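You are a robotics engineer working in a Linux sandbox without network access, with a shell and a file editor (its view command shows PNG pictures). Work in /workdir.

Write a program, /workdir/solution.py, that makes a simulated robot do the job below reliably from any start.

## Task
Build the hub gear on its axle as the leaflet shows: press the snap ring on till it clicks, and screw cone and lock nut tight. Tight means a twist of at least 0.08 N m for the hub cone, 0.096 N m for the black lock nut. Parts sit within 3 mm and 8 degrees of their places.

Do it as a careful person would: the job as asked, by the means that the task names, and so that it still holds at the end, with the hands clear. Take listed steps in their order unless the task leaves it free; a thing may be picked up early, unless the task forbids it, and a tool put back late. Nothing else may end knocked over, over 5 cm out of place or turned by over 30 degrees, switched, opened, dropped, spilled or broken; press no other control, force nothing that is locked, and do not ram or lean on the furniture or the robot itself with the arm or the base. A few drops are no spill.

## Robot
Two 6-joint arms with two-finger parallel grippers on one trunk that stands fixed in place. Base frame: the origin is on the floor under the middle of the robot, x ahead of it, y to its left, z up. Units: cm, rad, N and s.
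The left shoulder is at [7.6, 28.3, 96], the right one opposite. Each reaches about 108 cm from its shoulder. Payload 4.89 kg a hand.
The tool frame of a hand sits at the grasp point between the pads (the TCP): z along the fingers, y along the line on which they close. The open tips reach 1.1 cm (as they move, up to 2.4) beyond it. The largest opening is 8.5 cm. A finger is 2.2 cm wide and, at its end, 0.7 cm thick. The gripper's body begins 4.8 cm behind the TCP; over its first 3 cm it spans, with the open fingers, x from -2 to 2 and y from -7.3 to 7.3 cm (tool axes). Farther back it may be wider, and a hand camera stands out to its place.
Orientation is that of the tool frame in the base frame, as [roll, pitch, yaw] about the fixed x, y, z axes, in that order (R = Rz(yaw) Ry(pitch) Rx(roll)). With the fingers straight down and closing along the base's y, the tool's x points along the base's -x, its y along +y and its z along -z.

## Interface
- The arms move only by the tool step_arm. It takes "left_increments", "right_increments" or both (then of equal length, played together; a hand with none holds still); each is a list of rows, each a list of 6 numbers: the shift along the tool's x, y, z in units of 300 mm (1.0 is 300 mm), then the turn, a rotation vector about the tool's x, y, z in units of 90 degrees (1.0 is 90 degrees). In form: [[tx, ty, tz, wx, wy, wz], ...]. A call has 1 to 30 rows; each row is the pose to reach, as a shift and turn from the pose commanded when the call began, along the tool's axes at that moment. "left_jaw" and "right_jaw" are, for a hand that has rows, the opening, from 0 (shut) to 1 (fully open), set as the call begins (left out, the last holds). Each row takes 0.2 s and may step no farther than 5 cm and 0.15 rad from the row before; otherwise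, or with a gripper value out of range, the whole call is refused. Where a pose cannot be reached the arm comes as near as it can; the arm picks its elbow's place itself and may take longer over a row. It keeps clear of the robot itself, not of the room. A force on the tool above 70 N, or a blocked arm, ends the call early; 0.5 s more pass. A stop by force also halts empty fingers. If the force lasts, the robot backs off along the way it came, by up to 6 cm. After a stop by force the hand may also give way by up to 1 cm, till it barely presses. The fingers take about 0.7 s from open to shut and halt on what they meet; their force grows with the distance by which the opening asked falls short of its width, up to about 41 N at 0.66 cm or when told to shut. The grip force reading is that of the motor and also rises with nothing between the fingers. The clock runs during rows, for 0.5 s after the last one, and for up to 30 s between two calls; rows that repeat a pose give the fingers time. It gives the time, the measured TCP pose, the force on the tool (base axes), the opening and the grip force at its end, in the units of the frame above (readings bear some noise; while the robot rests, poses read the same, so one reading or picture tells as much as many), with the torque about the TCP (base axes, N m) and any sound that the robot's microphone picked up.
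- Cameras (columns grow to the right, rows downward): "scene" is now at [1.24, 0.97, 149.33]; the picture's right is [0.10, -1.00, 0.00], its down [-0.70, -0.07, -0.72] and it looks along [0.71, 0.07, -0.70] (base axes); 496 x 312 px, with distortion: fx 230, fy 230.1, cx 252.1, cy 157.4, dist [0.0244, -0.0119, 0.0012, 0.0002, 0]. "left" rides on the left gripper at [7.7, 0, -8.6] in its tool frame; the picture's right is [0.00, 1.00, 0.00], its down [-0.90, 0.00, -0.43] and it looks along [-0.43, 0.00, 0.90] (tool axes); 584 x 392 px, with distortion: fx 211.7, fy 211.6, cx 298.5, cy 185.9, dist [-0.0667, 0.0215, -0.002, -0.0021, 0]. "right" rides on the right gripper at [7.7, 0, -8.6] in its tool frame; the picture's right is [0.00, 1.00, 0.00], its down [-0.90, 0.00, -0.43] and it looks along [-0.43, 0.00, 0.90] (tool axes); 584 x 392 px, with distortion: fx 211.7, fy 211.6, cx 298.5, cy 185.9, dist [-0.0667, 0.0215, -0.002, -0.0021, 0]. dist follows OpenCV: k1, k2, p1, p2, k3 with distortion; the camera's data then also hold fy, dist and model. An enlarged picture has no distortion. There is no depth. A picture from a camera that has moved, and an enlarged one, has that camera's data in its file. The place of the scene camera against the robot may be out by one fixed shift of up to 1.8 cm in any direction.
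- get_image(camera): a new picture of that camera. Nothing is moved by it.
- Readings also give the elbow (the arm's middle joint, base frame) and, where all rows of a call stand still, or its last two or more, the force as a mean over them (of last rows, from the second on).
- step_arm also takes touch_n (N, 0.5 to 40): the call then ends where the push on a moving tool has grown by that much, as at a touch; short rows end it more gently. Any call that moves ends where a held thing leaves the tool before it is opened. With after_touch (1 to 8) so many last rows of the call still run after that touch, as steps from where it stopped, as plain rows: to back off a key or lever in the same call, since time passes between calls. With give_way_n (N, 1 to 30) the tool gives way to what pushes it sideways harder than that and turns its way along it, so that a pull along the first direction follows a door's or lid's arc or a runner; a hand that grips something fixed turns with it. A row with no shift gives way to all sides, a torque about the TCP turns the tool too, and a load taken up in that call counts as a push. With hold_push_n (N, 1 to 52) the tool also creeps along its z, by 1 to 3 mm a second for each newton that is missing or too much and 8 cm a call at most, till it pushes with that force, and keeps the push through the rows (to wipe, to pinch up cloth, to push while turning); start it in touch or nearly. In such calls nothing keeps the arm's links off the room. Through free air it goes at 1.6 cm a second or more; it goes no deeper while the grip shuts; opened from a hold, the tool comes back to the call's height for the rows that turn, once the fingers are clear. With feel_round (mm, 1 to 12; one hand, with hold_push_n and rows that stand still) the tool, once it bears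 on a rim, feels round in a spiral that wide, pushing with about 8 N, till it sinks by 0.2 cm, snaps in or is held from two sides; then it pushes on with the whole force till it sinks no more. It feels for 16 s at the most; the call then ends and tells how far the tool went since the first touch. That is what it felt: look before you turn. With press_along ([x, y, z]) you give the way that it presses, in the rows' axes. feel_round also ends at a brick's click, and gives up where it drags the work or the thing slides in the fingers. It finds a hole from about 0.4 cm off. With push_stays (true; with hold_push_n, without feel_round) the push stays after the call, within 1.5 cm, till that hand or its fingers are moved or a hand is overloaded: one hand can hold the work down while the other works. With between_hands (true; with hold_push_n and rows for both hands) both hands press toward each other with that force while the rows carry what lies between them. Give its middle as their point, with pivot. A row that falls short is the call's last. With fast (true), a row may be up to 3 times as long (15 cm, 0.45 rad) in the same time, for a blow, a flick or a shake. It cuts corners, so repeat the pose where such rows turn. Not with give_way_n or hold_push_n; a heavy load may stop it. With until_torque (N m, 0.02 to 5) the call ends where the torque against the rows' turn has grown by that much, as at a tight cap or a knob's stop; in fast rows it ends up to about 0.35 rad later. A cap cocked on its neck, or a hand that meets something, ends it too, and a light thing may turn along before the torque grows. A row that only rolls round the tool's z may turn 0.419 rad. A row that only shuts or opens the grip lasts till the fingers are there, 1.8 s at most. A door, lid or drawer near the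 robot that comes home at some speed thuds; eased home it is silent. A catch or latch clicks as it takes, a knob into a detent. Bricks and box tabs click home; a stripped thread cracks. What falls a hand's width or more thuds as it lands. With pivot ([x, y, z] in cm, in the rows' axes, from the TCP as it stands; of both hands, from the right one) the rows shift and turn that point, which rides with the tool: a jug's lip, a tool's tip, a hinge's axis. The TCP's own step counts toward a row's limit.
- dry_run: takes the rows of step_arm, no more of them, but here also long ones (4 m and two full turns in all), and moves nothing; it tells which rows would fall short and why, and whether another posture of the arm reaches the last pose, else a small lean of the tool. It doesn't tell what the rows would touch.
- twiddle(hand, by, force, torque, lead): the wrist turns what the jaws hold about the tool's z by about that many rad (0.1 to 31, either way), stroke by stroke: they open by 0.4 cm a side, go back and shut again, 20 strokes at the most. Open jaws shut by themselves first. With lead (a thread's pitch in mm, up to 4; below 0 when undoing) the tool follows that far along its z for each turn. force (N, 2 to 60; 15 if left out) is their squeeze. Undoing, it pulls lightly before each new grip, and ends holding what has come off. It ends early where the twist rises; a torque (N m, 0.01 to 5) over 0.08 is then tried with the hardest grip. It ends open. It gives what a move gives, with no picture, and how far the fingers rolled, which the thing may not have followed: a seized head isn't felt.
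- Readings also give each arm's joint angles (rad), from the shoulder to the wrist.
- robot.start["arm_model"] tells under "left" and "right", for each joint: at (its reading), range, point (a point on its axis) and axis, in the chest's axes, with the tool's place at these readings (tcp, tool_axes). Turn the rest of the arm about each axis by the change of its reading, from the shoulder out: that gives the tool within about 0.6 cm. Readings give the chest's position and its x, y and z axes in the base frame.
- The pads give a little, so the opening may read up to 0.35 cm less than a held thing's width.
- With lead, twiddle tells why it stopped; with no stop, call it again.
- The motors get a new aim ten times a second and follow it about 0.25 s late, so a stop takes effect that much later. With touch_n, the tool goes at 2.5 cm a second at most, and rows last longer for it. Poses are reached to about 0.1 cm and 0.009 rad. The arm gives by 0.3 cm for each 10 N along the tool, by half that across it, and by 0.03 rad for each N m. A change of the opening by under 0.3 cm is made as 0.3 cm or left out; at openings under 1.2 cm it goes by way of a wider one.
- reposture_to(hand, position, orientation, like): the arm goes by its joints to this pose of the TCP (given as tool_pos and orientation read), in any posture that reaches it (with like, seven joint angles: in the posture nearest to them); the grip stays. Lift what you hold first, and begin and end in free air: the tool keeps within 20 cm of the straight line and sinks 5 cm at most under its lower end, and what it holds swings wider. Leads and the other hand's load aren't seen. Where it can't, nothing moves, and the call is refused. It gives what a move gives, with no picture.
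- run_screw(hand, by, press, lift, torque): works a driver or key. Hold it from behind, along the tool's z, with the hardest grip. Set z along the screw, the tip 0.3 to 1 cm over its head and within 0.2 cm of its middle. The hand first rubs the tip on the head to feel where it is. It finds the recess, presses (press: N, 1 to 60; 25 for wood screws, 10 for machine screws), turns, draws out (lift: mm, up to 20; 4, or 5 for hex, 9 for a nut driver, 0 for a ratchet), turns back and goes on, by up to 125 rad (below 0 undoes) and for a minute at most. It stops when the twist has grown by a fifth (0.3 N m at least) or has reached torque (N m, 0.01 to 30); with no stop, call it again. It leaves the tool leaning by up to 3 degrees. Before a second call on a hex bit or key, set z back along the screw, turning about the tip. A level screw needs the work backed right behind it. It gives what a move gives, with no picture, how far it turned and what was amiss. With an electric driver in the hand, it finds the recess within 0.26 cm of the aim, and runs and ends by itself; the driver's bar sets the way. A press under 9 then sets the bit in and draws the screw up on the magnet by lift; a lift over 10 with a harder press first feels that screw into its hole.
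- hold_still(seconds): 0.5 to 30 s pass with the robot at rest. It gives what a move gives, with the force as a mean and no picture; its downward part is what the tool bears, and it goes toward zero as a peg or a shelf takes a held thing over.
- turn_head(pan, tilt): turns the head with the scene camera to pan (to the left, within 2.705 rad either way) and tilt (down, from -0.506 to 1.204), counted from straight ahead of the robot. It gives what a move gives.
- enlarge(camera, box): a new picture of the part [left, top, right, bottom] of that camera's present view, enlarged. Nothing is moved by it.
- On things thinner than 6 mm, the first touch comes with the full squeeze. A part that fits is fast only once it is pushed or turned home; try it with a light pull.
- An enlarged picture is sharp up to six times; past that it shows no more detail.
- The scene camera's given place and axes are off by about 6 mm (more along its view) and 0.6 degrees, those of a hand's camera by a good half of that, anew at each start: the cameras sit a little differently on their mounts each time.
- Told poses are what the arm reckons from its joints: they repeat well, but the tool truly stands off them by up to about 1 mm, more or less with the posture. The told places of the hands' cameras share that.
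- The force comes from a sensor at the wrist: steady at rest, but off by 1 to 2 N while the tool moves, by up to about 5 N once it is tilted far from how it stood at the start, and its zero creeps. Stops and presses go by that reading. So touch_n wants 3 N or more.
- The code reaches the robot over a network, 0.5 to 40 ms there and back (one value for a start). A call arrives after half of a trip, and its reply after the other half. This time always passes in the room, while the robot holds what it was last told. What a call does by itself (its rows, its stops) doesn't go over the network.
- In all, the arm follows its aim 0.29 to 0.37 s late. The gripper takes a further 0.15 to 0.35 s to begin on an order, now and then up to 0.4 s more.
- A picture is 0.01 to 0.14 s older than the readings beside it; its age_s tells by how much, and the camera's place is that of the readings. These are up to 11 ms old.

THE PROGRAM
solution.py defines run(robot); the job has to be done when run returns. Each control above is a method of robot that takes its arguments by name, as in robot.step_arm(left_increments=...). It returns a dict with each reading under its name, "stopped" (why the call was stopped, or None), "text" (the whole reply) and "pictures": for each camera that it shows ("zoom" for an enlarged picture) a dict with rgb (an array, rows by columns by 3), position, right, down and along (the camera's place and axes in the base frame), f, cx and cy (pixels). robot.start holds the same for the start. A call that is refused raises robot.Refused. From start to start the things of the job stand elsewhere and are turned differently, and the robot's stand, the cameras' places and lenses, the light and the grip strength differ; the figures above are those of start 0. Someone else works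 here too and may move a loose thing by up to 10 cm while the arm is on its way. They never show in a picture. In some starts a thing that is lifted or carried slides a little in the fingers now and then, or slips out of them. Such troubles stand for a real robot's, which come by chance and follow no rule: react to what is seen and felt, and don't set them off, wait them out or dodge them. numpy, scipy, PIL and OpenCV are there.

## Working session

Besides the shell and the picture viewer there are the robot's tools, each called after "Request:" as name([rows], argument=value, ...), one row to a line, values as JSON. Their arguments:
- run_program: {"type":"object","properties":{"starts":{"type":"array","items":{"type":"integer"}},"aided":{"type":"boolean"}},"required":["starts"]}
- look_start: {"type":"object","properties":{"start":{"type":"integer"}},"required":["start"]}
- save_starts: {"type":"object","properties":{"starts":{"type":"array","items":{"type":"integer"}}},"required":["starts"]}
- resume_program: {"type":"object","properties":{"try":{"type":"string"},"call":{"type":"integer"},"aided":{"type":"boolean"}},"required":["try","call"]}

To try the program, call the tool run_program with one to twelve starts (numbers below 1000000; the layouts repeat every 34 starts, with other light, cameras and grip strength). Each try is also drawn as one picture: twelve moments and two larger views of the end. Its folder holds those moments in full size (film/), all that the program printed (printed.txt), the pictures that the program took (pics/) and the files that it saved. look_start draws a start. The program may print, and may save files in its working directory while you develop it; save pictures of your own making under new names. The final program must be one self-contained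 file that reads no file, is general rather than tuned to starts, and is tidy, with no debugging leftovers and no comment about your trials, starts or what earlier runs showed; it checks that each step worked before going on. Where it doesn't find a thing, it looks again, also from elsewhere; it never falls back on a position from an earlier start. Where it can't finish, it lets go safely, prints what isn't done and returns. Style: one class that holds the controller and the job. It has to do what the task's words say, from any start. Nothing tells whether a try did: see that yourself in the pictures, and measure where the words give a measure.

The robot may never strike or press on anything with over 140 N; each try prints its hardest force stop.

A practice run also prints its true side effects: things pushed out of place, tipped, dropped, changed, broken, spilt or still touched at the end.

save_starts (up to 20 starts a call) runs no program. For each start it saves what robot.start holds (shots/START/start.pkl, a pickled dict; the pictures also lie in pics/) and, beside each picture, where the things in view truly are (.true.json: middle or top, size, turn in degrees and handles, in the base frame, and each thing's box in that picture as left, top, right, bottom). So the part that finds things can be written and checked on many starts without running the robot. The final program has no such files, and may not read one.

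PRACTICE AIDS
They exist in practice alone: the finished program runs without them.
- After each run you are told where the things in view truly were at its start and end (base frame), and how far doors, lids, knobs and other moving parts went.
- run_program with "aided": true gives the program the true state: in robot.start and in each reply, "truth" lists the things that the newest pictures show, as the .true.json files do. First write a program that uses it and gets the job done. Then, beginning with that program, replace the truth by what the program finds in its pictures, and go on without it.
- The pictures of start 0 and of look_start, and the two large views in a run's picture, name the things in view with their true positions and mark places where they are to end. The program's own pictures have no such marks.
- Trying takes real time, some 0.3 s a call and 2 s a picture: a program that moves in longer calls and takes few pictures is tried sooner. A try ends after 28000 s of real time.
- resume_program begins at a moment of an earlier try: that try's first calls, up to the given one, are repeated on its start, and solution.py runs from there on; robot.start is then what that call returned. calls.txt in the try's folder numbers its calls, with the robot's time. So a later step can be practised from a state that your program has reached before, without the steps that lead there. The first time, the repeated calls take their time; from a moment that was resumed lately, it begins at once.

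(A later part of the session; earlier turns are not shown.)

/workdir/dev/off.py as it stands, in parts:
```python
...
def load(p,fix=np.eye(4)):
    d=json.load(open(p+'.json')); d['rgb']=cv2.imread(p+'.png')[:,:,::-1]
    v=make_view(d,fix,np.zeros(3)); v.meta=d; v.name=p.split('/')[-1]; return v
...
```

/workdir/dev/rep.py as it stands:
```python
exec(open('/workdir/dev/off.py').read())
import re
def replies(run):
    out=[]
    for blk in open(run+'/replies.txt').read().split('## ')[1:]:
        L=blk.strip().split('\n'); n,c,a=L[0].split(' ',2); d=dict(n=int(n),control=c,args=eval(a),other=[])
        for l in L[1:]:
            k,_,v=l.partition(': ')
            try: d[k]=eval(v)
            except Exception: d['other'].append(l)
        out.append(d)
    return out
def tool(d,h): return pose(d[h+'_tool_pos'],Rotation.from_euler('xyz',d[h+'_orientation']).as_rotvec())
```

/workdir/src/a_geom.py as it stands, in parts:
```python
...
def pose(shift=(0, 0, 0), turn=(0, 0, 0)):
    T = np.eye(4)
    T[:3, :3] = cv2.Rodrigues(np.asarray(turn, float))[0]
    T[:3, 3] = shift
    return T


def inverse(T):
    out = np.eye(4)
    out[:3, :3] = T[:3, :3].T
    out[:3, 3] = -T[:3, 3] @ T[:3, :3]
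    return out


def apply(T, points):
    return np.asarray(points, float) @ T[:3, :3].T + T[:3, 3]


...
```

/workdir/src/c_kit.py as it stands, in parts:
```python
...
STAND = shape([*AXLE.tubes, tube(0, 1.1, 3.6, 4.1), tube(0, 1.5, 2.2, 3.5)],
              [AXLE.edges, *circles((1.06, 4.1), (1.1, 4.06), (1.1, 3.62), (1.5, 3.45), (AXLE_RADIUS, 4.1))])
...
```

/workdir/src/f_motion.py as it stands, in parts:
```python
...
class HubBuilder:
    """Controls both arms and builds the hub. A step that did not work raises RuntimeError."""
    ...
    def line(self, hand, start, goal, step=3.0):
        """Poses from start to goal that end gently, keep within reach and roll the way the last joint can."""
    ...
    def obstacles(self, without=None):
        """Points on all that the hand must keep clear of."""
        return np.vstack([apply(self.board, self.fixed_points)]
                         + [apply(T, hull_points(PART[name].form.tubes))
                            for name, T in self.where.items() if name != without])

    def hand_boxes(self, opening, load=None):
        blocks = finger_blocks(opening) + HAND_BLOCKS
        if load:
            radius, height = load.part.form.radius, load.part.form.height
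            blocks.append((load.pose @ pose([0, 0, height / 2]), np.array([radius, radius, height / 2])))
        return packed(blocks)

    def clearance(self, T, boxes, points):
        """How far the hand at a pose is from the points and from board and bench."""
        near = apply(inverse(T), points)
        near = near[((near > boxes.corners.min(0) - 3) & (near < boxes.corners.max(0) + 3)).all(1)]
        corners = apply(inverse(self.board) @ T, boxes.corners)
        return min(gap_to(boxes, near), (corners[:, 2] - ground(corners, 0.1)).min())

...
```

```bash
cd /workdir
cat > dev/fake.py <<'E'
# offline HubBuilder with a fake robot
exec(open('/workdir/dev/rep.py').read())
exec(''.join(open(f).read() for f in sorted(glob.glob('/workdir/src/[f-y]_*.py'))))
def builder(start,state=None):
    s=HubBuilder(Record(start=pickle.load(open(f'/workdir/shots/{start%34}/start.pkl','rb')))); s.log=print; s.note=lambda *a:None
    if state:
        d=eval(open(state).read())
        for k in ('fix','where','mount','offset'): setattr(s,k,{a:np.array(b) for a,b in d[k].items()})
        s.board=np.array(d['board']); s.stand=np.array(d.get('stand',d['board'])); s.built=d['built']; s.parked=set(d['parked'])
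    return s
E
cat > dev/t.py <<'E'
exec(open('dev/fake.py').read())
s=builder(11,'runs/007_start11/state_436.txt'); R={d['n']:d for d in replies('runs/010_start11')}
a=tool(R[447],'right'); k,x=R[449]['args']['right_increments']; x=np.array(x); b=a@pose(x[:3]*30,x[3:]*np.pi/2)
print(k,len(s.line('right',a,b)),R[442]['other'],R[442].get('heard'))
for T in s.line('right',a,b)[:14]: print(apply(inverse(s.board),T[:3,3]),[round(s.clearance(T,s.hand_boxes(o),s.obstacles()),2) for o in (8.5,5.5,2.8)])
print(apply(inverse(s.board),tool(R[449],'right')[:3,3]))
E
python3 dev/t.py
```

```text
20 16 ['heard: snap'] None
[ 5.15  0.5  14.12] [np.float64(2.27), np.float64(1.85), np.float64(1.85)]
[ 3.462 -0.377 13.38 ] [np.float64(1.19), np.float64(0.76), np.float64(0.76)]
[ 1.774 -1.254 12.64 ] [np.float64(0.76), np.float64(0.09), np.float64(-0.37)]
[ 0.086 -2.131 11.9  ] [np.float64(0.78), np.float64(-0.26), np.float64(-0.37)]
[-1.602 -3.008 11.16 ] [np.float64(0.83), np.float64(-0.14), np.float64(-0.35)]
[-3.29  -3.886 10.42 ] [np.float64(0.99), np.float64(0.01), np.float64(-0.2)]
[-4.978 -4.763  9.68 ] [np.float64(1.61), np.float64(1.37), np.float64(1.2)]
[-6.666 -5.64   8.94 ] [np.float64(2.98), np.float64(2.7), np.float64(2.62)]
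[-8.354 -6.517  8.2  ] [np.float64(4.75), np.float64(4.34), np.float64(4.35)]
[-10.042  -7.394   7.46 ] [np.float64(5.28), np.float64(4.74), np.float64(3.0)]
[-11.73   -8.272   6.719] [np.float64(4.5), np.float64(3.99), np.float64(3.88)]
[-13.418  -9.149   5.979] [np.float64(4.94), np.float64(3.35), np.float64(3.14)]
[-15.107 -10.026   5.239] [np.float64(4.18), np.float64(3.52), np.float64(3.04)]
[-16.795 -10.903   4.499] [np.float64(3.44), np.float64(2.98), np.float64(2.9)]
[-3.002 -3.258 16.23 ]
```

```bash
cd /workdir && ls && wc -l src/* dev/*
```

```text
__pycache__
data
dev
pics
runs
shots
solution.py
src
start0
t0.py
   81 src/a_geom.py
  124 src/b_shapes.py
  104 src/c_kit.py
  188 src/d_vision.py
   93 src/e_hand.py
  182 src/f_motion.py
   97 src/g_sight.py
  164 src/h_job.py
   32 dev/ba.py
   59 dev/base.py
    7 dev/build.sh
    4 dev/ed.py
   40 dev/exp1.py
   31 dev/exp2.py
   38 dev/exp3.py
   10 dev/fake.py
   24 dev/g11.py
    9 dev/g18.py
   50 dev/hooks.py
   35 dev/lay.py
   15 dev/mont.py
   54 dev/off.py
   61 dev/prof.py
   13 dev/rep.py
   11 dev/show.py
    6 dev/t.py
   42 dev/tune.py
 1574 total
```

```bash
cd /workdir && cat src/a_geom.py src/b_shapes.py src/c_kit.py
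```

```text
"""Builds the hub gear on its axle, part by part, in the order of the leaflet.

Lengths are in cm, angles in rad. A pose is a 4 x 4 matrix. The frame of a part has its origin
in the middle of its underside and z along its bore.
"""
from types import SimpleNamespace as Record

import cv2
import numpy as np
from scipy.optimize import least_squares
from scipy.spatial import cKDTree
from scipy.spatial.transform import Rotation

UP = np.array([0.0, 0.0, 1.0])
HANDS = ("left", "right")
WIDE = (8, 8, 8, 5, 5, 3, 3, 2, 2, 1.5, 1.5)


# ---------------------------------------------------------------- poses

def unit(v):
    v = np.asarray(v, float)
    return v / np.maximum(np.linalg.norm(v, axis=-1, keepdims=True), 1e-9)


def wrap(angle, period=2 * np.pi):
    return (angle + period / 2) % period - period / 2


def pose(shift=(0, 0, 0), turn=(0, 0, 0)):
    T = np.eye(4)
    T[:3, :3] = cv2.Rodrigues(np.asarray(turn, float))[0]
    T[:3, 3] = shift
    return T


def inverse(T):
    out = np.eye(4)
    out[:3, :3] = T[:3, :3].T
    out[:3, 3] = -T[:3, 3] @ T[:3, :3]
    return out


def apply(T, points):
    return np.asarray(points, float) @ T[:3, :3].T + T[:3, 3]


def shifted(T, by):
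    return pose(by) @ T


def placed(T, position):
    return shifted(T, np.asarray(position, float) - T[:3, 3])


def turn_of(T):
    return Rotation.from_matrix(T[:3, :3]).as_rotvec()


def blend(a, b, share):
    step = inverse(a) @ b
    return a @ pose(share * step[:3, 3], share * turn_of(step))


def apart(a, b):
    """How far two poses differ; a turn counts by its way at a radius of 8."""
    step = inverse(a) @ b
    return np.linalg.norm(np.r_[step[:3, 3], 8 * turn_of(step)])


def yaw_of(T):
    return np.arctan2(T[1, 0] - T[0, 1], T[0, 0] + T[1, 1])


def lean_of(T):
    return np.arccos(np.clip(T[2, 2], -1, 1))


def around(radius, angles):
    return np.column_stack([radius * np.cos(angles), radius * np.sin(angles)])


# ---------------------------------------------------------------- shapes of the parts

def path(corners, closed=True, spacing=0.1):
    """Points and tangents along straight edges, kept off the corners."""
    corners = np.asarray(corners, float)
    ends = np.roll(corners, -1, 0) if closed else corners[1:]
    rows = []
    for a, b in zip(corners, ends):
        count = max(1, int(np.linalg.norm(b - a) / spacing))
        rows += [[*(a + (b - a) * (i + 0.7) / (count + 0.4)), *unit(b - a)] for i in range(count)]
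    return np.array(rows)


def circle(radius, z, centre=(0, 0), gap=0.0):
    """Points and tangents along a level circle; a gap of that half angle faces -y."""
    count = int(min(14 + 24 * radius, 56))
    a = gap - np.pi / 2 + (np.arange(count) + 0.5) * 2 * (np.pi - gap) / count
    return np.column_stack([around(radius, a) + centre, np.full(count, z),
                            -np.sin(a), np.cos(a), np.zeros(count)])


def circles(*pairs):
    return [circle(radius, z) for radius, z in pairs]


def level(outline, z):
    return np.column_stack([outline, np.full(len(outline), z)])


def teeth(count, root, tip, foot, crest, phase=0.0):
    """Outline of a toothed wheel; foot and crest are a tooth's half widths as parts of the pitch."""
    steps = np.arange(count)[:, None] + [-foot, -crest, crest, foot]
    return around(np.tile([root, tip, tip, root], count), phase + steps.ravel() * 2 * np.pi / count)


def hexagon(flats, z0, z1):
    outline = around(flats / np.sqrt(3), np.arange(6) * np.pi / 3)
    posts = [path([[*p, z0], [*p, z1]], False) for p in outline]
    return np.vstack([path(level(outline, z0)), path(level(outline, z1)), *posts])


def tube(inner, outer, z0, z1, centre=(0, 0), smooth=True):
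    """A solid that hides what is behind it; a smooth one also shows its two side lines."""
    return [inner, outer, z0, z1, *centre, smooth]


def shape(tubes, edges, fold=0, wire=0.0):
    """fold is the number of like turns about the bore, 0 for a part that is round.
    With wire, the edges are the middle line of a wire of that radius."""
    tubes = np.array(tubes, float)
    return Record(tubes=tubes, edges=np.vstack(edges), fold=fold, wire=wire,
                  radius=(tubes[:, 1] + np.hypot(*tubes[:, 4:6].T)).max(), height=tubes[:, 3].max())


def turned(rings, tubes=(), edges=(), fold=0):
    """A shape of stacked, chamfered rings (inner, outer, z0, z1), with further tubes and edges."""
    pairs = []
    for inner, outer, z0, z1 in rings:
        pairs += [(outer - 0.04, z1), (outer, z1 - 0.04), (outer - 0.01, z0 + 0.02),
                  (inner + 0.07, z1), (inner, z1 - 0.07), (inner + 0.02, z0 + 0.04)]
    return shape([*(tube(*ring) for ring in rings), *tubes], [*circles(*pairs), *edges], fold)


def hidden(tubes, points, eye):
    """Which points the tubes hide from the eye, all in the tubes' frame."""
    skin = 0.04
    ray = (eye - points)[:, None]
    rise = np.where(np.abs(ray[..., 2]) < 1e-6, 1e-6, ray[..., 2])
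    low = (tubes[:, 2] + skin - points[:, 2:]) / rise
    high = (tubes[:, 3] - skin - points[:, 2:]) / rise
    t0, t1 = np.maximum(np.minimum(low, high), 0), np.minimum(np.maximum(low, high), 1)
    start = points[:, None, :2] - tubes[:, 4:6]
    a, b, c = (ray[..., :2] ** 2).sum(-1) + 1e-9, (start * ray[..., :2]).sum(-1), (start ** 2).sum(-1)
    nearest, first, last = (a * t * t + 2 * b * t + c for t in (np.clip(-b / a, t0, t1), t0, t1))
    return ((t0 < t1) & (nearest < (tubes[:, 1] - skin) ** 2)
            & (np.maximum(first, last) > (tubes[:, 0] + skin) ** 2)).any(1)


def seen_edges(form, eye):
    """The points and tangents of a shape that show as edges from the eye (in the shape's frame)."""
    if form.wire:
        points, ray = form.edges[:, :3], eye - form.edges[:, :3]
        chord = -2 * (points * ray)[:, :2].sum(1) / (ray[:, :2] ** 2).sum(1)
        leaves_at = points[:, 2] + chord * ray[:, 2]
        rows = form.edges[(chord < 0) | (leaves_at > form.height) | (leaves_at < 0)]
        across = np.pad(form.wire * unit(np.cross(eye - rows[:, :3], rows[:, 3:])), ((0, 0), (0, 3)))
        return np.vstack([rows + across, rows - across])
    rows = [form.edges]
    for _, radius, z0, z1, x, y, smooth in form.tubes:
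        distance = np.hypot(eye[0] - x, eye[1] - y)
        count = min(25, int((z1 - z0) * distance / np.linalg.norm(eye - [x, y, z1]) / (0.06 + 0.05 * radius)))
        if smooth and count and distance > 1.3 * radius:
            heights = z0 + (np.arange(count) + 0.5) * (z1 - z0) / count
            sides = np.arctan2(eye[1] - y, eye[0] - x) + np.arccos(radius / distance) * np.array([-1, 1])
            rows += [[[x + dx, y + dy, z, 0, 0, 1] for z in heights] for dx, dy in around(radius, sides)]
    rows = np.vstack(rows)
    end_on = np.abs((unit(eye - rows[:, :3]) * rows[:, 3:]).sum(1)) > 0.96
    return rows[~end_on & ~hidden(form.tubes, rows[:, :3], eye)]


def joined(members):
    """One shape from upright (shape, pose) pairs."""
    tubes, edges = [], []
    for form, T in members:
        moved = form.tubes.copy()
        moved[:, 2:4] += T[2, 3]
        moved[:, 4:6] = apply(T, level(moved[:, 4:6], 0))[:, :2]
        tubes += list(moved)
        edges.append(np.hstack([apply(T, form.edges[:, :3]), form.edges[:, 3:] @ T[:3, :3].T]))
    return shape(tubes, edges)


def hull_points(tubes):
    """Points on the walls and tops of tubes."""
    points = []
    for inner, outer, z0, z1, x, y, _ in tubes:
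        rings = [(outer, z) for z in np.linspace(z0, z1, int((z1 - z0) / 0.4) + 2)]
        rings += [(r, z1) for r in np.arange(outer - 0.6, inner - 0.01, -0.6)]
        for radius, z in rings:
            angles = np.linspace(0, 2 * np.pi, int(10 + 11 * radius), endpoint=False)
            points.append(level(around(radius, angles) + [x, y], z))
    return np.vstack(points)


# ---------------------------------------------------------------- the kit
# The board's frame has its origin on the board under the axle, x toward the leaflet.

BOARD_THICKNESS = 1.2
BOARD_AREA = (-13.8, 7.5, -32.5, 31.5)
OTHER_BOARD_AREA = (-12.8, 6.3, -85.0, -36.5)
AXLE_TOP = 12.9
AXLE_RADIUS = 0.49
BORE = 0.53
PITCH = 0.2
PINS = around(1.57, np.pi / 4 + np.arange(4) * np.pi / 2)


def rectangle(x0, x1, y0, y1):
    return np.array([[x0, y0], [x1, y0], [x1, y1], [x0, y1]])


def gear_shape(bore):
    wheel = teeth(16, 0.7, 0.878, 0.3, 0.13)
    return shape([tube(bore, 0.78, 0, 1, smooth=False)],
                 [path(level(wheel, 1.0), spacing=0.08), path(level(wheel, 0.0), spacing=0.3), circle(bore, 1.0)], 16)


def clutch_shape():
    arm = level([[0.86, 0.25], [1.5, 0.25], [1.5, -0.25], [0.86, -0.25]], 0.45)
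    arms = [path(apply(pose(turn=[0, 0, k * np.pi / 2]), arm), False, 0.06) for k in range(4)]
    ends = [tube(0, 0.3, 0.05, 0.45, c, False) for c in around(1.2, np.arange(4) * np.pi / 2)]
    return turned([(BORE, 0.85, 0, 0.9)], ends, arms, 4)


def spring_shape():
    a = np.linspace(0, 10 * np.pi, 120)
    coil = np.column_stack([around(0.62, a), 0.07 + 1.27 * a / a[-1]])
    return shape([tube(0.54, 0.7, 0, 1.4)], [np.hstack([coil, unit(np.gradient(coil, axis=0))])], 1, wire=0.07)


def cage_shape():
    balls = around(2.09, np.pi / 2 + np.arange(18) * np.pi / 9)
    return shape([tube(1.8, 2.37, 0.15, 0.35, smooth=False)],
                 circles((2.37, 0.31), (1.81, 0.29)) + [circle(0.25, 0.36, c)[::3] for c in balls], 18)


AXLE = shape([tube(0, AXLE_RADIUS, 4.1, AXLE_TOP - 2.9), tube(0, AXLE_RADIUS, AXLE_TOP - 2.9, AXLE_TOP - 0.2),
              tube(0, 0.44, AXLE_TOP - 0.3, AXLE_TOP, smooth=False)],
             3 * circles((0.395, AXLE_TOP)) + circles((0.48, AXLE_TOP - 0.2)))
STAND = shape([*AXLE.tubes, tube(0, 1.1, 3.6, 4.1), tube(0, 1.5, 2.2, 3.5)],
              [AXLE.edges, *circles((1.06, 4.1), (1.1, 4.06), (1.1, 3.62), (1.5, 3.45), (AXLE_RADIUS, 4.1))])


def part(name, form, home, peg, width, low, seat, guide="axle", flats=0, spot=(0, 0)):
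    """home: where it waits on its peg (radius, height). It is gripped at this width, with the
    fingertips at height low, and across flats if it has that many. seat and spot: where it goes,
    centred on guide."""
    return Record(name=name, form=form, home=pose(home), peg=peg, width=width, low=low, flats=flats,
                  seat=pose([*spot, seat]), guide=guide)


PARTS = [
    part("planet carrier",
         turned([(BORE, 2.0, 0, 0.75), (BORE, 2.85, 0.75, 1.05)], [tube(0, 0.25, 1.05, 2.72, c) for c in PINS],
                [circle(r, z, c) for c in PINS for r, z in ((0.17, 2.75), (0.25, 2.67), (0.25, 1.05))], 4),
         (3.5, 10.8, 0), (0.47, 1.0), 5.7, 0.45, 4.2),
    part("sun gear", gear_shape(BORE), (4.2, 17.1, 0.4), (0.65, 1.1), 1.52, 0.35, 5.27),
    *[part(f"planet gear {k + 1}", gear_shape(0.28), (-10.21, 8.12 + 5 * k, 0.4), (0.5, 1.1), 1.52, 0.5, 5.27,
           "planet carrier", spot=PINS[k]) for k in range(4)],
    part("carrier plate",
         turned([(BORE, 2.225, 0, 0.3), (BORE, 0.85, 0.3, 0.9)], edges=2 * [circle(0.3, 0.3, c) for c in PINS], fold=4),
         (-3.815, 10.1, 0.8), (1.3, 1.45), 4.4, -0.25, 6.28, "planet carrier"),
    part("gear ring", turned([(2.42, 2.85, 0, 2.2)]), (2.82, 26.11, 0), (2.3, 1.0), 5.7, 0.9, 5.27, "carrier plate"),
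    part("clutch", clutch_shape(), (-3.21, 17.41, 0.6), (0.7, 1.25), 3.0, 0.05, 7.19, flats=4),
    part("clutch spring", spring_shape(), (-4.9, 23.35, 0.2), (0.65, 1.2), 1.4, 0.5, 8.1),
    part("spring collar", turned([(BORE, 0.8, 0, 0.4)]), (-7.5, 28.42, 0.8), (0.7, 1.1), 1.56, -0.1, 9.5),
    part("ball ring", turned([(1.7, 2.36, 0, 0.4), (1.7, 2.9, 0.4, 0.82), (2.4, 2.9, 0.82, 1.35)]),
         (3.17, -10.41, 0), (1.65, 0.9), 5.8, 0.55, 7.12, "gear ring"),
    part("ball cage", cage_shape(), (3.45, -19.21, 0.8), (2.05, 1.2), 4.7, -0.1, 7.98, "ball ring"),
    part("driver",
         shape([tube(0.9, 1.7, 0, 0.4), tube(0.9, 2.5, 0.4, 0.7), tube(0.9, 1.7, 0.7, 1.87),
                tube(1.14, 1.69, 1.87, 2.25, smooth=False)],
               circles((2.5, 0.67), (2.5, 0.42), (1.7, 2.15), (1.6, 2.25), (1.16, 2.25), (0.9, 1.87), (1.7, 0.72),
                       (1.69, 0.02), (0.92, 0.04))),
         (3.16, -27.57, 0), (0.85, 0.9), 3.4, 1.05, 8.1, "ball cage"),
    part("hub sprocket",
         turned([(1.74, 2.2, 0.3, 0.9)], [tube(1.74, 3.45, 0, 0.3, smooth=False)],
                [path(level(teeth(16, 2.905, 3.61, 0.36, 0.05), 0.29), spacing=0.2)], 16),
         (-7.03, -11.59, 0.5), (2.2, 1.15), 4.4, 0.42, 8.82, "driver"),
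    part("snap ring",
         shape([tube(1.73, 2.24, 0, 0.4)],
               [circle(r, z, gap=0.16) for r, z in ((2.24, 0.4), (1.73, 0.4), (2.24, 0.0))], 1),
         (-5.23, -20.89, 0.8), (2.0, 1.15), 4.48, 0.05, 9.72, "driver"),
    part("hub cone",
         shape([tube(0.5, 0.95, 0, 0.42, smooth=False), tube(0.5, 1.25, 0.42, 0.6), tube(0.5, 0.8, 0.6, 1.4, smooth=False)],
               [hexagon(1.59, 0.6, 1.38), *circles((1.21, 0.6), (1.25, 0.56), (1.24, 0.45), (0.535, 1.39), (0.535, 1.39))], 6),
         (-4.33, -28.6, 0.2), (0.7, 1.2), 1.6, 0.72, 9.95, flats=6),
    part("lock washer", turned([(BORE, 1.0, 0, 0.2)]), (-11.45, -22.89, 0.9), (0.75, 1.1), 1.96, -0.15, 11.35),
    part("lock nut",
         shape([tube(0.47, 0.8, 0, 0.8, smooth=False)], [hexagon(1.6, 0.02, 0.78), circle(0.54, 0.79)], 6),
         (-10.45, -28.58, 0.5), (0.7, 1.2), 1.6, 0.15, 11.55, flats=6),
]
PART = {p.name: p for p in PARTS}

LOOSE = [PART[name] for name in ("planet carrier", "gear ring", "ball ring", "driver", "hub cone", "clutch spring")]
LANDMARKS = [p for p in PARTS if all(p is not q for q in LOOSE)]
```

```bash
cd /workdir && cat src/d_vision.py src/e_hand.py
```

```text
# ---------------------------------------------------------------- pictures

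def find_edges(rgb, blur=1.0):
    """Sub-pixel edge points of a picture and the angles of their normals."""
    image = cv2.GaussianBlur(np.sqrt(rgb.astype(np.float32) + 10), (0, 0), blur)
    gx, gy = (cv2.Scharr(image, cv2.CV_32F, *order) / 32 for order in ((1, 0), (0, 1)))
    xx, yy, xy = (gx * gx).sum(2), (gy * gy).sum(2), (gx * gy).sum(2)
    angle = 0.5 * np.arctan2(2 * xy, xx - yy)
    strength = np.sqrt(np.hypot(xx - yy, 2 * xy))
    v, u = np.indices(strength.shape, dtype=np.float32)
    du, dv = np.cos(angle), np.sin(angle)
    far_back, back, on, far_on = (
        cv2.remap(strength, u + k * du, v + k * dv, cv2.INTER_LINEAR, borderMode=cv2.BORDER_REPLICATE)
        for k in (-3, -1, 1, 3))
    grain = max(1.4 * np.percentile(strength, 30), 0.02)
    ridge = (strength > back) & (strength >= on) & (strength > 2.0 * grain + np.minimum(far_back, far_on))
    _, labels, stats, _ = cv2.connectedComponentsWithStats(ridge.astype(np.uint8))
    ridge &= (stats[labels, cv2.CC_STAT_AREA] >= 8) | (strength > 7 * grain)
    step = 0.5 * (back - on)[ridge] / (back + on - 2 * strength)[ridge]
    return np.column_stack([u[ridge] + step * du[ridge], v[ridge] + step * dv[ridge]]), angle[ridge]


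def make_view(picture, fix, offset):
    """A picture without distortion, with its edges and its camera's told and corrected pose."""
    rgb = np.ascontiguousarray(picture["rgb"], np.uint8)
    f, cx, cy = picture["f"], picture["cx"], picture["cy"]
    if picture.get("dist") is not None:
        lens = np.array([[f, 0, cx], [0, picture.get("fy", f), cy], [0, 0, 1]])
        ideal = np.array([[f, 0, cx], [0, f, cy], [0, 0, 1]])
        maps = cv2.initUndistortRectifyMap(lens, np.array(picture["dist"], float), None, ideal,
                                           rgb.shape[1::-1], cv2.CV_32FC1)
        rgb = cv2.remap(rgb, *maps, cv2.INTER_CUBIC, borderMode=cv2.BORDER_REPLICATE)
    told = shifted(told_camera(picture), offset)
    points, angles = find_edges(rgb)
    return Record(rgb=rgb, f=f, centre=np.array([cx, cy]) - 0.5, size=np.array(rgb.shape[1::-1]), told=told,
                  camera=told @ fix, points=points, angles=angles, blind=np.zeros(rgb.shape[:2], np.uint8),
                  screens=[], trees={}, maps={})


def told_camera(picture):
    axes = np.column_stack([picture["right"], picture["down"], picture["along"]])
    return pose(picture["position"], Rotation.from_matrix(axes).as_rotvec())


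def pixels(view, points):
    """Where points given in the camera's frame lie in the picture."""
    return view.f * points[..., :2] / np.maximum(points[..., 2:], 0.3) + view.centre


def project(view, points):
    return pixels(view, apply(inverse(view.camera), points))


def on_plane(view, uv, z):
    """The points at height z that lie at these pixels."""
    flat = (np.asarray(uv, float) - view.centre) / view.f
    rays = flat @ view.camera[:3, :2].T + view.camera[:3, 2]
    return view.camera[:3, 3] + rays * (z - view.camera[2, 3]) / np.minimum(rays[..., 2:], -1e-3)


def in_sight(view, uv):
    inside = ((uv > 3) & (uv < view.size - 4)).all(-1)
    u, v = np.clip(np.rint(uv), 0, view.size - 1).astype(int).T
    return inside & (view.blind[v, u] == 0)


def outline(view, form, relative):
    """The edges of a shape at a pose in the camera's frame: points, pixels and their normals' angles."""
    rows = seen_edges(form, inverse(relative)[:3, 3])
    points = apply(relative, rows[:, :3])
    uv = pixels(view, points)
    keep = in_sight(view, uv)
    for other, T in view.screens:
        into = inverse(T) @ view.camera
        keep &= ~hidden(other.tubes, apply(into, points), into[:3, 3])
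    rows, uv = rows[keep], uv[keep]
    along = pixels(view, apply(relative, rows[:, :3] + 0.01 * rows[:, 3:])) - uv
    return rows[:, :3], uv, np.arctan2(along[:, 0], -along[:, 1])


def nearest_edges(view, uv, angles, reach):
    """For each pixel the nearest edge point that runs the same way, and whether one lies within reach."""
    def keyed(where, angle):
        return np.column_stack([where, around(1.3 * reach, 2 * angle)])

    if not len(uv) or not len(view.points):
        return uv, np.zeros(len(uv), bool)
    if reach not in view.trees:
        view.trees[reach] = cKDTree(keyed(view.points, view.angles))
    distance, index = view.trees[reach].query(keyed(uv, angles), distance_upper_bound=reach)
    found = np.isfinite(distance)
    return view.points[np.where(found, index, 0)], found


def edge_maps(view, cell):
    """Per direction, a coarse picture of how near an edge of that direction is."""
    if cell not in view.maps:
        width, height = view.size // cell + 2
        u, v = np.clip(np.rint(view.points / cell), 0, None).astype(int).T
        maps = []
        for k in range(12):
            mine = np.abs(wrap(view.angles - k * np.pi / 12, np.pi)) < 0.3
            free = np.ones((height, width), np.uint8)
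            free[v[mine], u[mine]] = 0
            near = np.exp(-0.4 * np.minimum(cv2.distanceTransform(free, cv2.DIST_L2, 3), 9) ** 2)
            maps.append(near - 0.7 * cv2.blur(near, (13, 13)))
        view.maps[cell] = np.array(maps)
    return view.maps[cell]


def slide(view, form, T, span, cell=2, count=1):
    """Slides a shape's outline up to span pixels over a picture; gives the best (score, pose) pairs."""
    _, uv, angles = outline(view, form, inverse(view.camera) @ T)
    if len(uv) < 10:
        return []
    chosen = np.linspace(0, len(uv) - 1, min(len(uv), 120)).astype(int)
    maps, n = edge_maps(view, cell), int(span / cell) + 1
    total = np.zeros((2 * n + 1, 2 * n + 1), np.float32)
    directions = np.rint(angles[chosen] * 12 / np.pi).astype(int) % 12
    for (u, v), k in zip(np.rint(uv[chosen] / cell).astype(int).tolist(), directions.tolist()):
        patch = maps[k, max(v - n, 0):v + n + 1, max(u - n, 0):u + n + 1]
        top, left = max(n - v, 0), max(n - u, 0)
        total[top:top + patch.shape[0], left:left + patch.shape[1]] += patch
    middle = apply(T, [0, 0, form.height / 2])
    found = []
    for _ in range(count):
        v, u = np.unravel_index(total.argmax(), total.shape)
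        there = on_plane(view, project(view, middle) + cell * np.array([u - n, v - n]), middle[2])
        found.append((total[v, u] / len(chosen), shifted(T, there - middle)))
        total[max(v - 2, 0):v + 3, max(u - 2, 0):u + 3] = -np.inf
    return found


def fit(sightings, slack, reaches=(5, 5, 3, 3, 2, 2, 1.5, 1.5)):
    """Finds the numbers x that lay outlines on edges.

    sightings(x) lists (view, shape, pose in the camera's frame); slack is how far each x may well be from 0.
    """
    slack = np.asarray(slack, float)
    x, free = np.zeros(len(slack)), np.flatnonzero(slack)
    for reach in reaches:
        nudged = [sightings(x + 1e-4 * np.eye(len(x))[i]) for i in free]
        normal, pull = np.diag(slack[free] ** -2.0), -x[free] / slack[free] ** 2
        for k, (view, form, relative) in enumerate(sightings(x)):
            points, uv, angles = outline(view, form, relative)
            edge, found = nearest_edges(view, uv, angles, reach)
            points, uv, across = points[found], uv[found], around(1, angles[found])
            miss = ((edge[found] - uv) * across).sum(1)
            slope = np.column_stack([((pixels(view, apply(other[k][2], points)) - uv) * across).sum(1) / 1e-4
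                                     for other in nudged])
            weight = 0.3 / (1 + (miss / (0.35 * reach)) ** 2) / reach
            normal += slope.T @ (slope * weight[:, None])
            pull += slope.T @ (miss * weight)
        x[free] += np.linalg.solve(normal, pull)
    return x


def match(sightings):
    """The share of the outlines that lies on edges."""
    hits = np.concatenate([nearest_edges(view, *outline(view, form, relative)[1:], 1.5)[1]
                           for view, form, relative in sightings])
    return hits.sum() / max(len(hits), 20)


def nudge(T, x, height=0.0):
    """A pose shifted by x[:3] and turned by x[3:] about the point at this height on its own z."""
    middle = apply(T, [0, 0, height])
    return pose(middle + x[:3], x[3:6]) @ shifted(T, -middle)


def settle(views, form, T, slack, **options):
    """Refines a part's pose in some views; gives (match, pose)."""
    def sightings(x):
        return [(view, form, inverse(view.camera) @ nudge(T, x, form.height / 2)) for view in views]

    x = fit(sightings, slack, **options)
    return match(sightings(x)), nudge(T, x, form.height / 2)


def locate(views, form, guess, slack, span=0.4):
    """Finds a shape within span of a guessed pose; gives (match, pose)."""
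    scale = views[0].f / apply(inverse(views[0].camera), guess[:3, 3])[2]
    cell = int(np.clip(scale / 22, 2, 5))
    starts = [guess] + [T for _, T in slide(views[0], form, guess, span * scale, cell, count=2)]
    reaches = (2.5 * cell, 2.5 * cell, 1.5 * cell, 1.5 * cell, cell, cell, 2, 1.5)
    return max((settle(views, form, T, slack, reaches=reaches) for T in starts), key=lambda found: found[0])


# ---------------------------------------------------------------- the hand and its surroundings

PAD = 1.1
OPEN = 8.5
CORNERS = np.array([[x, y, z] for x in (-1, 1) for y in (-1, 1) for z in (-1, 1)], float)


def tip_reach(opening):
    """How far the fingertips stand beyond the TCP."""
    return np.sqrt(5.75 ** 2 - (opening / 2 - 0.57) ** 2) - 3.32


def facing(heading, lean=0.0):
    """The hand pointing down, its fingers leaning toward heading; at heading 0 the camera is on the -x side."""
    return pose(turn=[0, 0, heading]) @ pose(turn=[0, np.pi - lean, 0])


def block(x0, x1, y0, y1, z0, z1):
    return pose([(x0 + x1) / 2, (y0 + y1) / 2, (z0 + z1) / 2]), np.abs([x1 - x0, y1 - y0, z1 - z0]) / 2


def finger_blocks(opening):
    """The fingers and their links as boxes (pose, half sizes) in the tool frame."""
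    y, tip = opening / 2, tip_reach(opening)
    blocks = []
    for s in (-1, 1):
        root, end = np.array([0, s * 1.32, -7.76]), np.array([0, s * (y + 0.75), tip - 4.45])
        link = pose((root + end) / 2, [np.arctan2(root[1] - end[1], end[2] - root[2]), 0, 0])
        blocks += [block(-PAD, PAD, s * y, s * (y + 0.75), tip - 3.75, tip),
                   block(-0.8, 0.8, s * (y + 0.7), s * (y + 1.4), tip - 3.75, tip - 1.2),
                   block(-1.4, 1.4, s * (y + 0.2), s * (y + 2.2), tip - 5.2, tip - 3.7),
                   block(-1.4, 1.4, s * (y + 1.5), s * (y + 3.2), tip - 8.0, tip - 4.4),
                   block(-1.4, 1.4, s * 2.5, s * max(y + 3.3, 5.2), -10.0, tip - 7.5),
                   (link, np.array([1.95, 0.6, 3.4]))]
    return blocks + [block(-2.0, 2.0, -3.8, 3.8, -8.5, -6.2)]


HAND_BLOCKS = [block(-3.8, 3.8, -4.0, 4.0, -30.0, -8.3), block(-5.9, -3.0, -2.6, 2.6, -12.5, -7.7),
               block(6.1, 9.9, -2.6, 2.6, -12.0, -7.6), block(3.5, 6.5, -1.5, 1.5, -13.0, -9.7)]


def packed(blocks):
    """Boxes as arrays for quick distance checks."""
    return Record(into=np.array([inverse(T) for T, _ in blocks]), half=np.array([half for _, half in blocks]),
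                  corners=np.vstack([apply(T, CORNERS * half) for T, half in blocks]))


def gap_to(boxes, points):
    """The smallest distance between boxes and points; below 0 where they overlap."""
    if not len(points):
        return np.inf
    beyond = np.abs(boxes.into[:, :3, :3] @ points.T + boxes.into[:, :3, 3:]) - boxes.half[..., None]
    return beyond.max(1).min()


def within(points, area, margin=0.0):
    x, y = points[..., 0], points[..., 1]
    return (x > area[0] - margin) & (x < area[1] + margin) & (y > area[2] - margin) & (y < area[3] + margin)


def ground(points, margin=0.0):
    """The height of board or bench under points, in the board's frame."""
    raised = within(points, BOARD_AREA, margin) | within(points, OTHER_BOARD_AREA, margin)
    return np.where(raised, 0.0, -BOARD_THICKNESS)


def grid(x0, x1, y0, y1, step):
    x, y = np.meshgrid(np.linspace(x0, x1, int((x1 - x0) / step) + 2), np.linspace(y0, y1, int((y1 - y0) / step) + 2))
    return np.column_stack([x.ravel(), y.ravel()])


def furniture():
    """Points on the stand, the pegs, both leaflets and the neighbouring kit, in the board's frame."""
    points = [hull_points([*STAND.tubes, tube(0, 0.4, AXLE_TOP - 0.1, AXLE_TOP), tube(0, 0.8, 2.2, 3.5, (2.0, 0))]),
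              level(grid(-4.1, 4.1, -4.1, 4.1, 0.7), 2.2), level(grid(-12, 6, -60, -39.5, 1.5), 2.5),
              hull_points([tube(0, p.peg[0], 0, p.peg[1], p.home[:2, 3]) for p in PARTS])]
    for y0, y1 in ((-22.0, 21.0), (-66.0, -36.5)):
        up, y = grid(-1, 31, y0, y1, 1.2).T
        points.append(np.column_stack([8.2 + 0.48 * up, y, 0.877 * up]))
        x, z = grid(9, 26, -1, 25, 1.5).T
        behind = x > 8.2 + 0.55 * z
        points += [np.column_stack([x, np.full(len(x), side), z])[behind] for side in (y0, y1)]
    return np.vstack(points)


def blind_fingers(view, tool, opening):
    """Marks where the hand's own fingers cover a picture."""
    into = inverse(view.camera) @ tool
    for T, half in finger_blocks(opening):
        uv = pixels(view, apply(into @ T, CORNERS * (half + 0.04)))
        cv2.fillConvexPoly(view.blind, cv2.convexHull(np.clip(uv, -2e4, 2e4).astype(np.int32)), 1)
```

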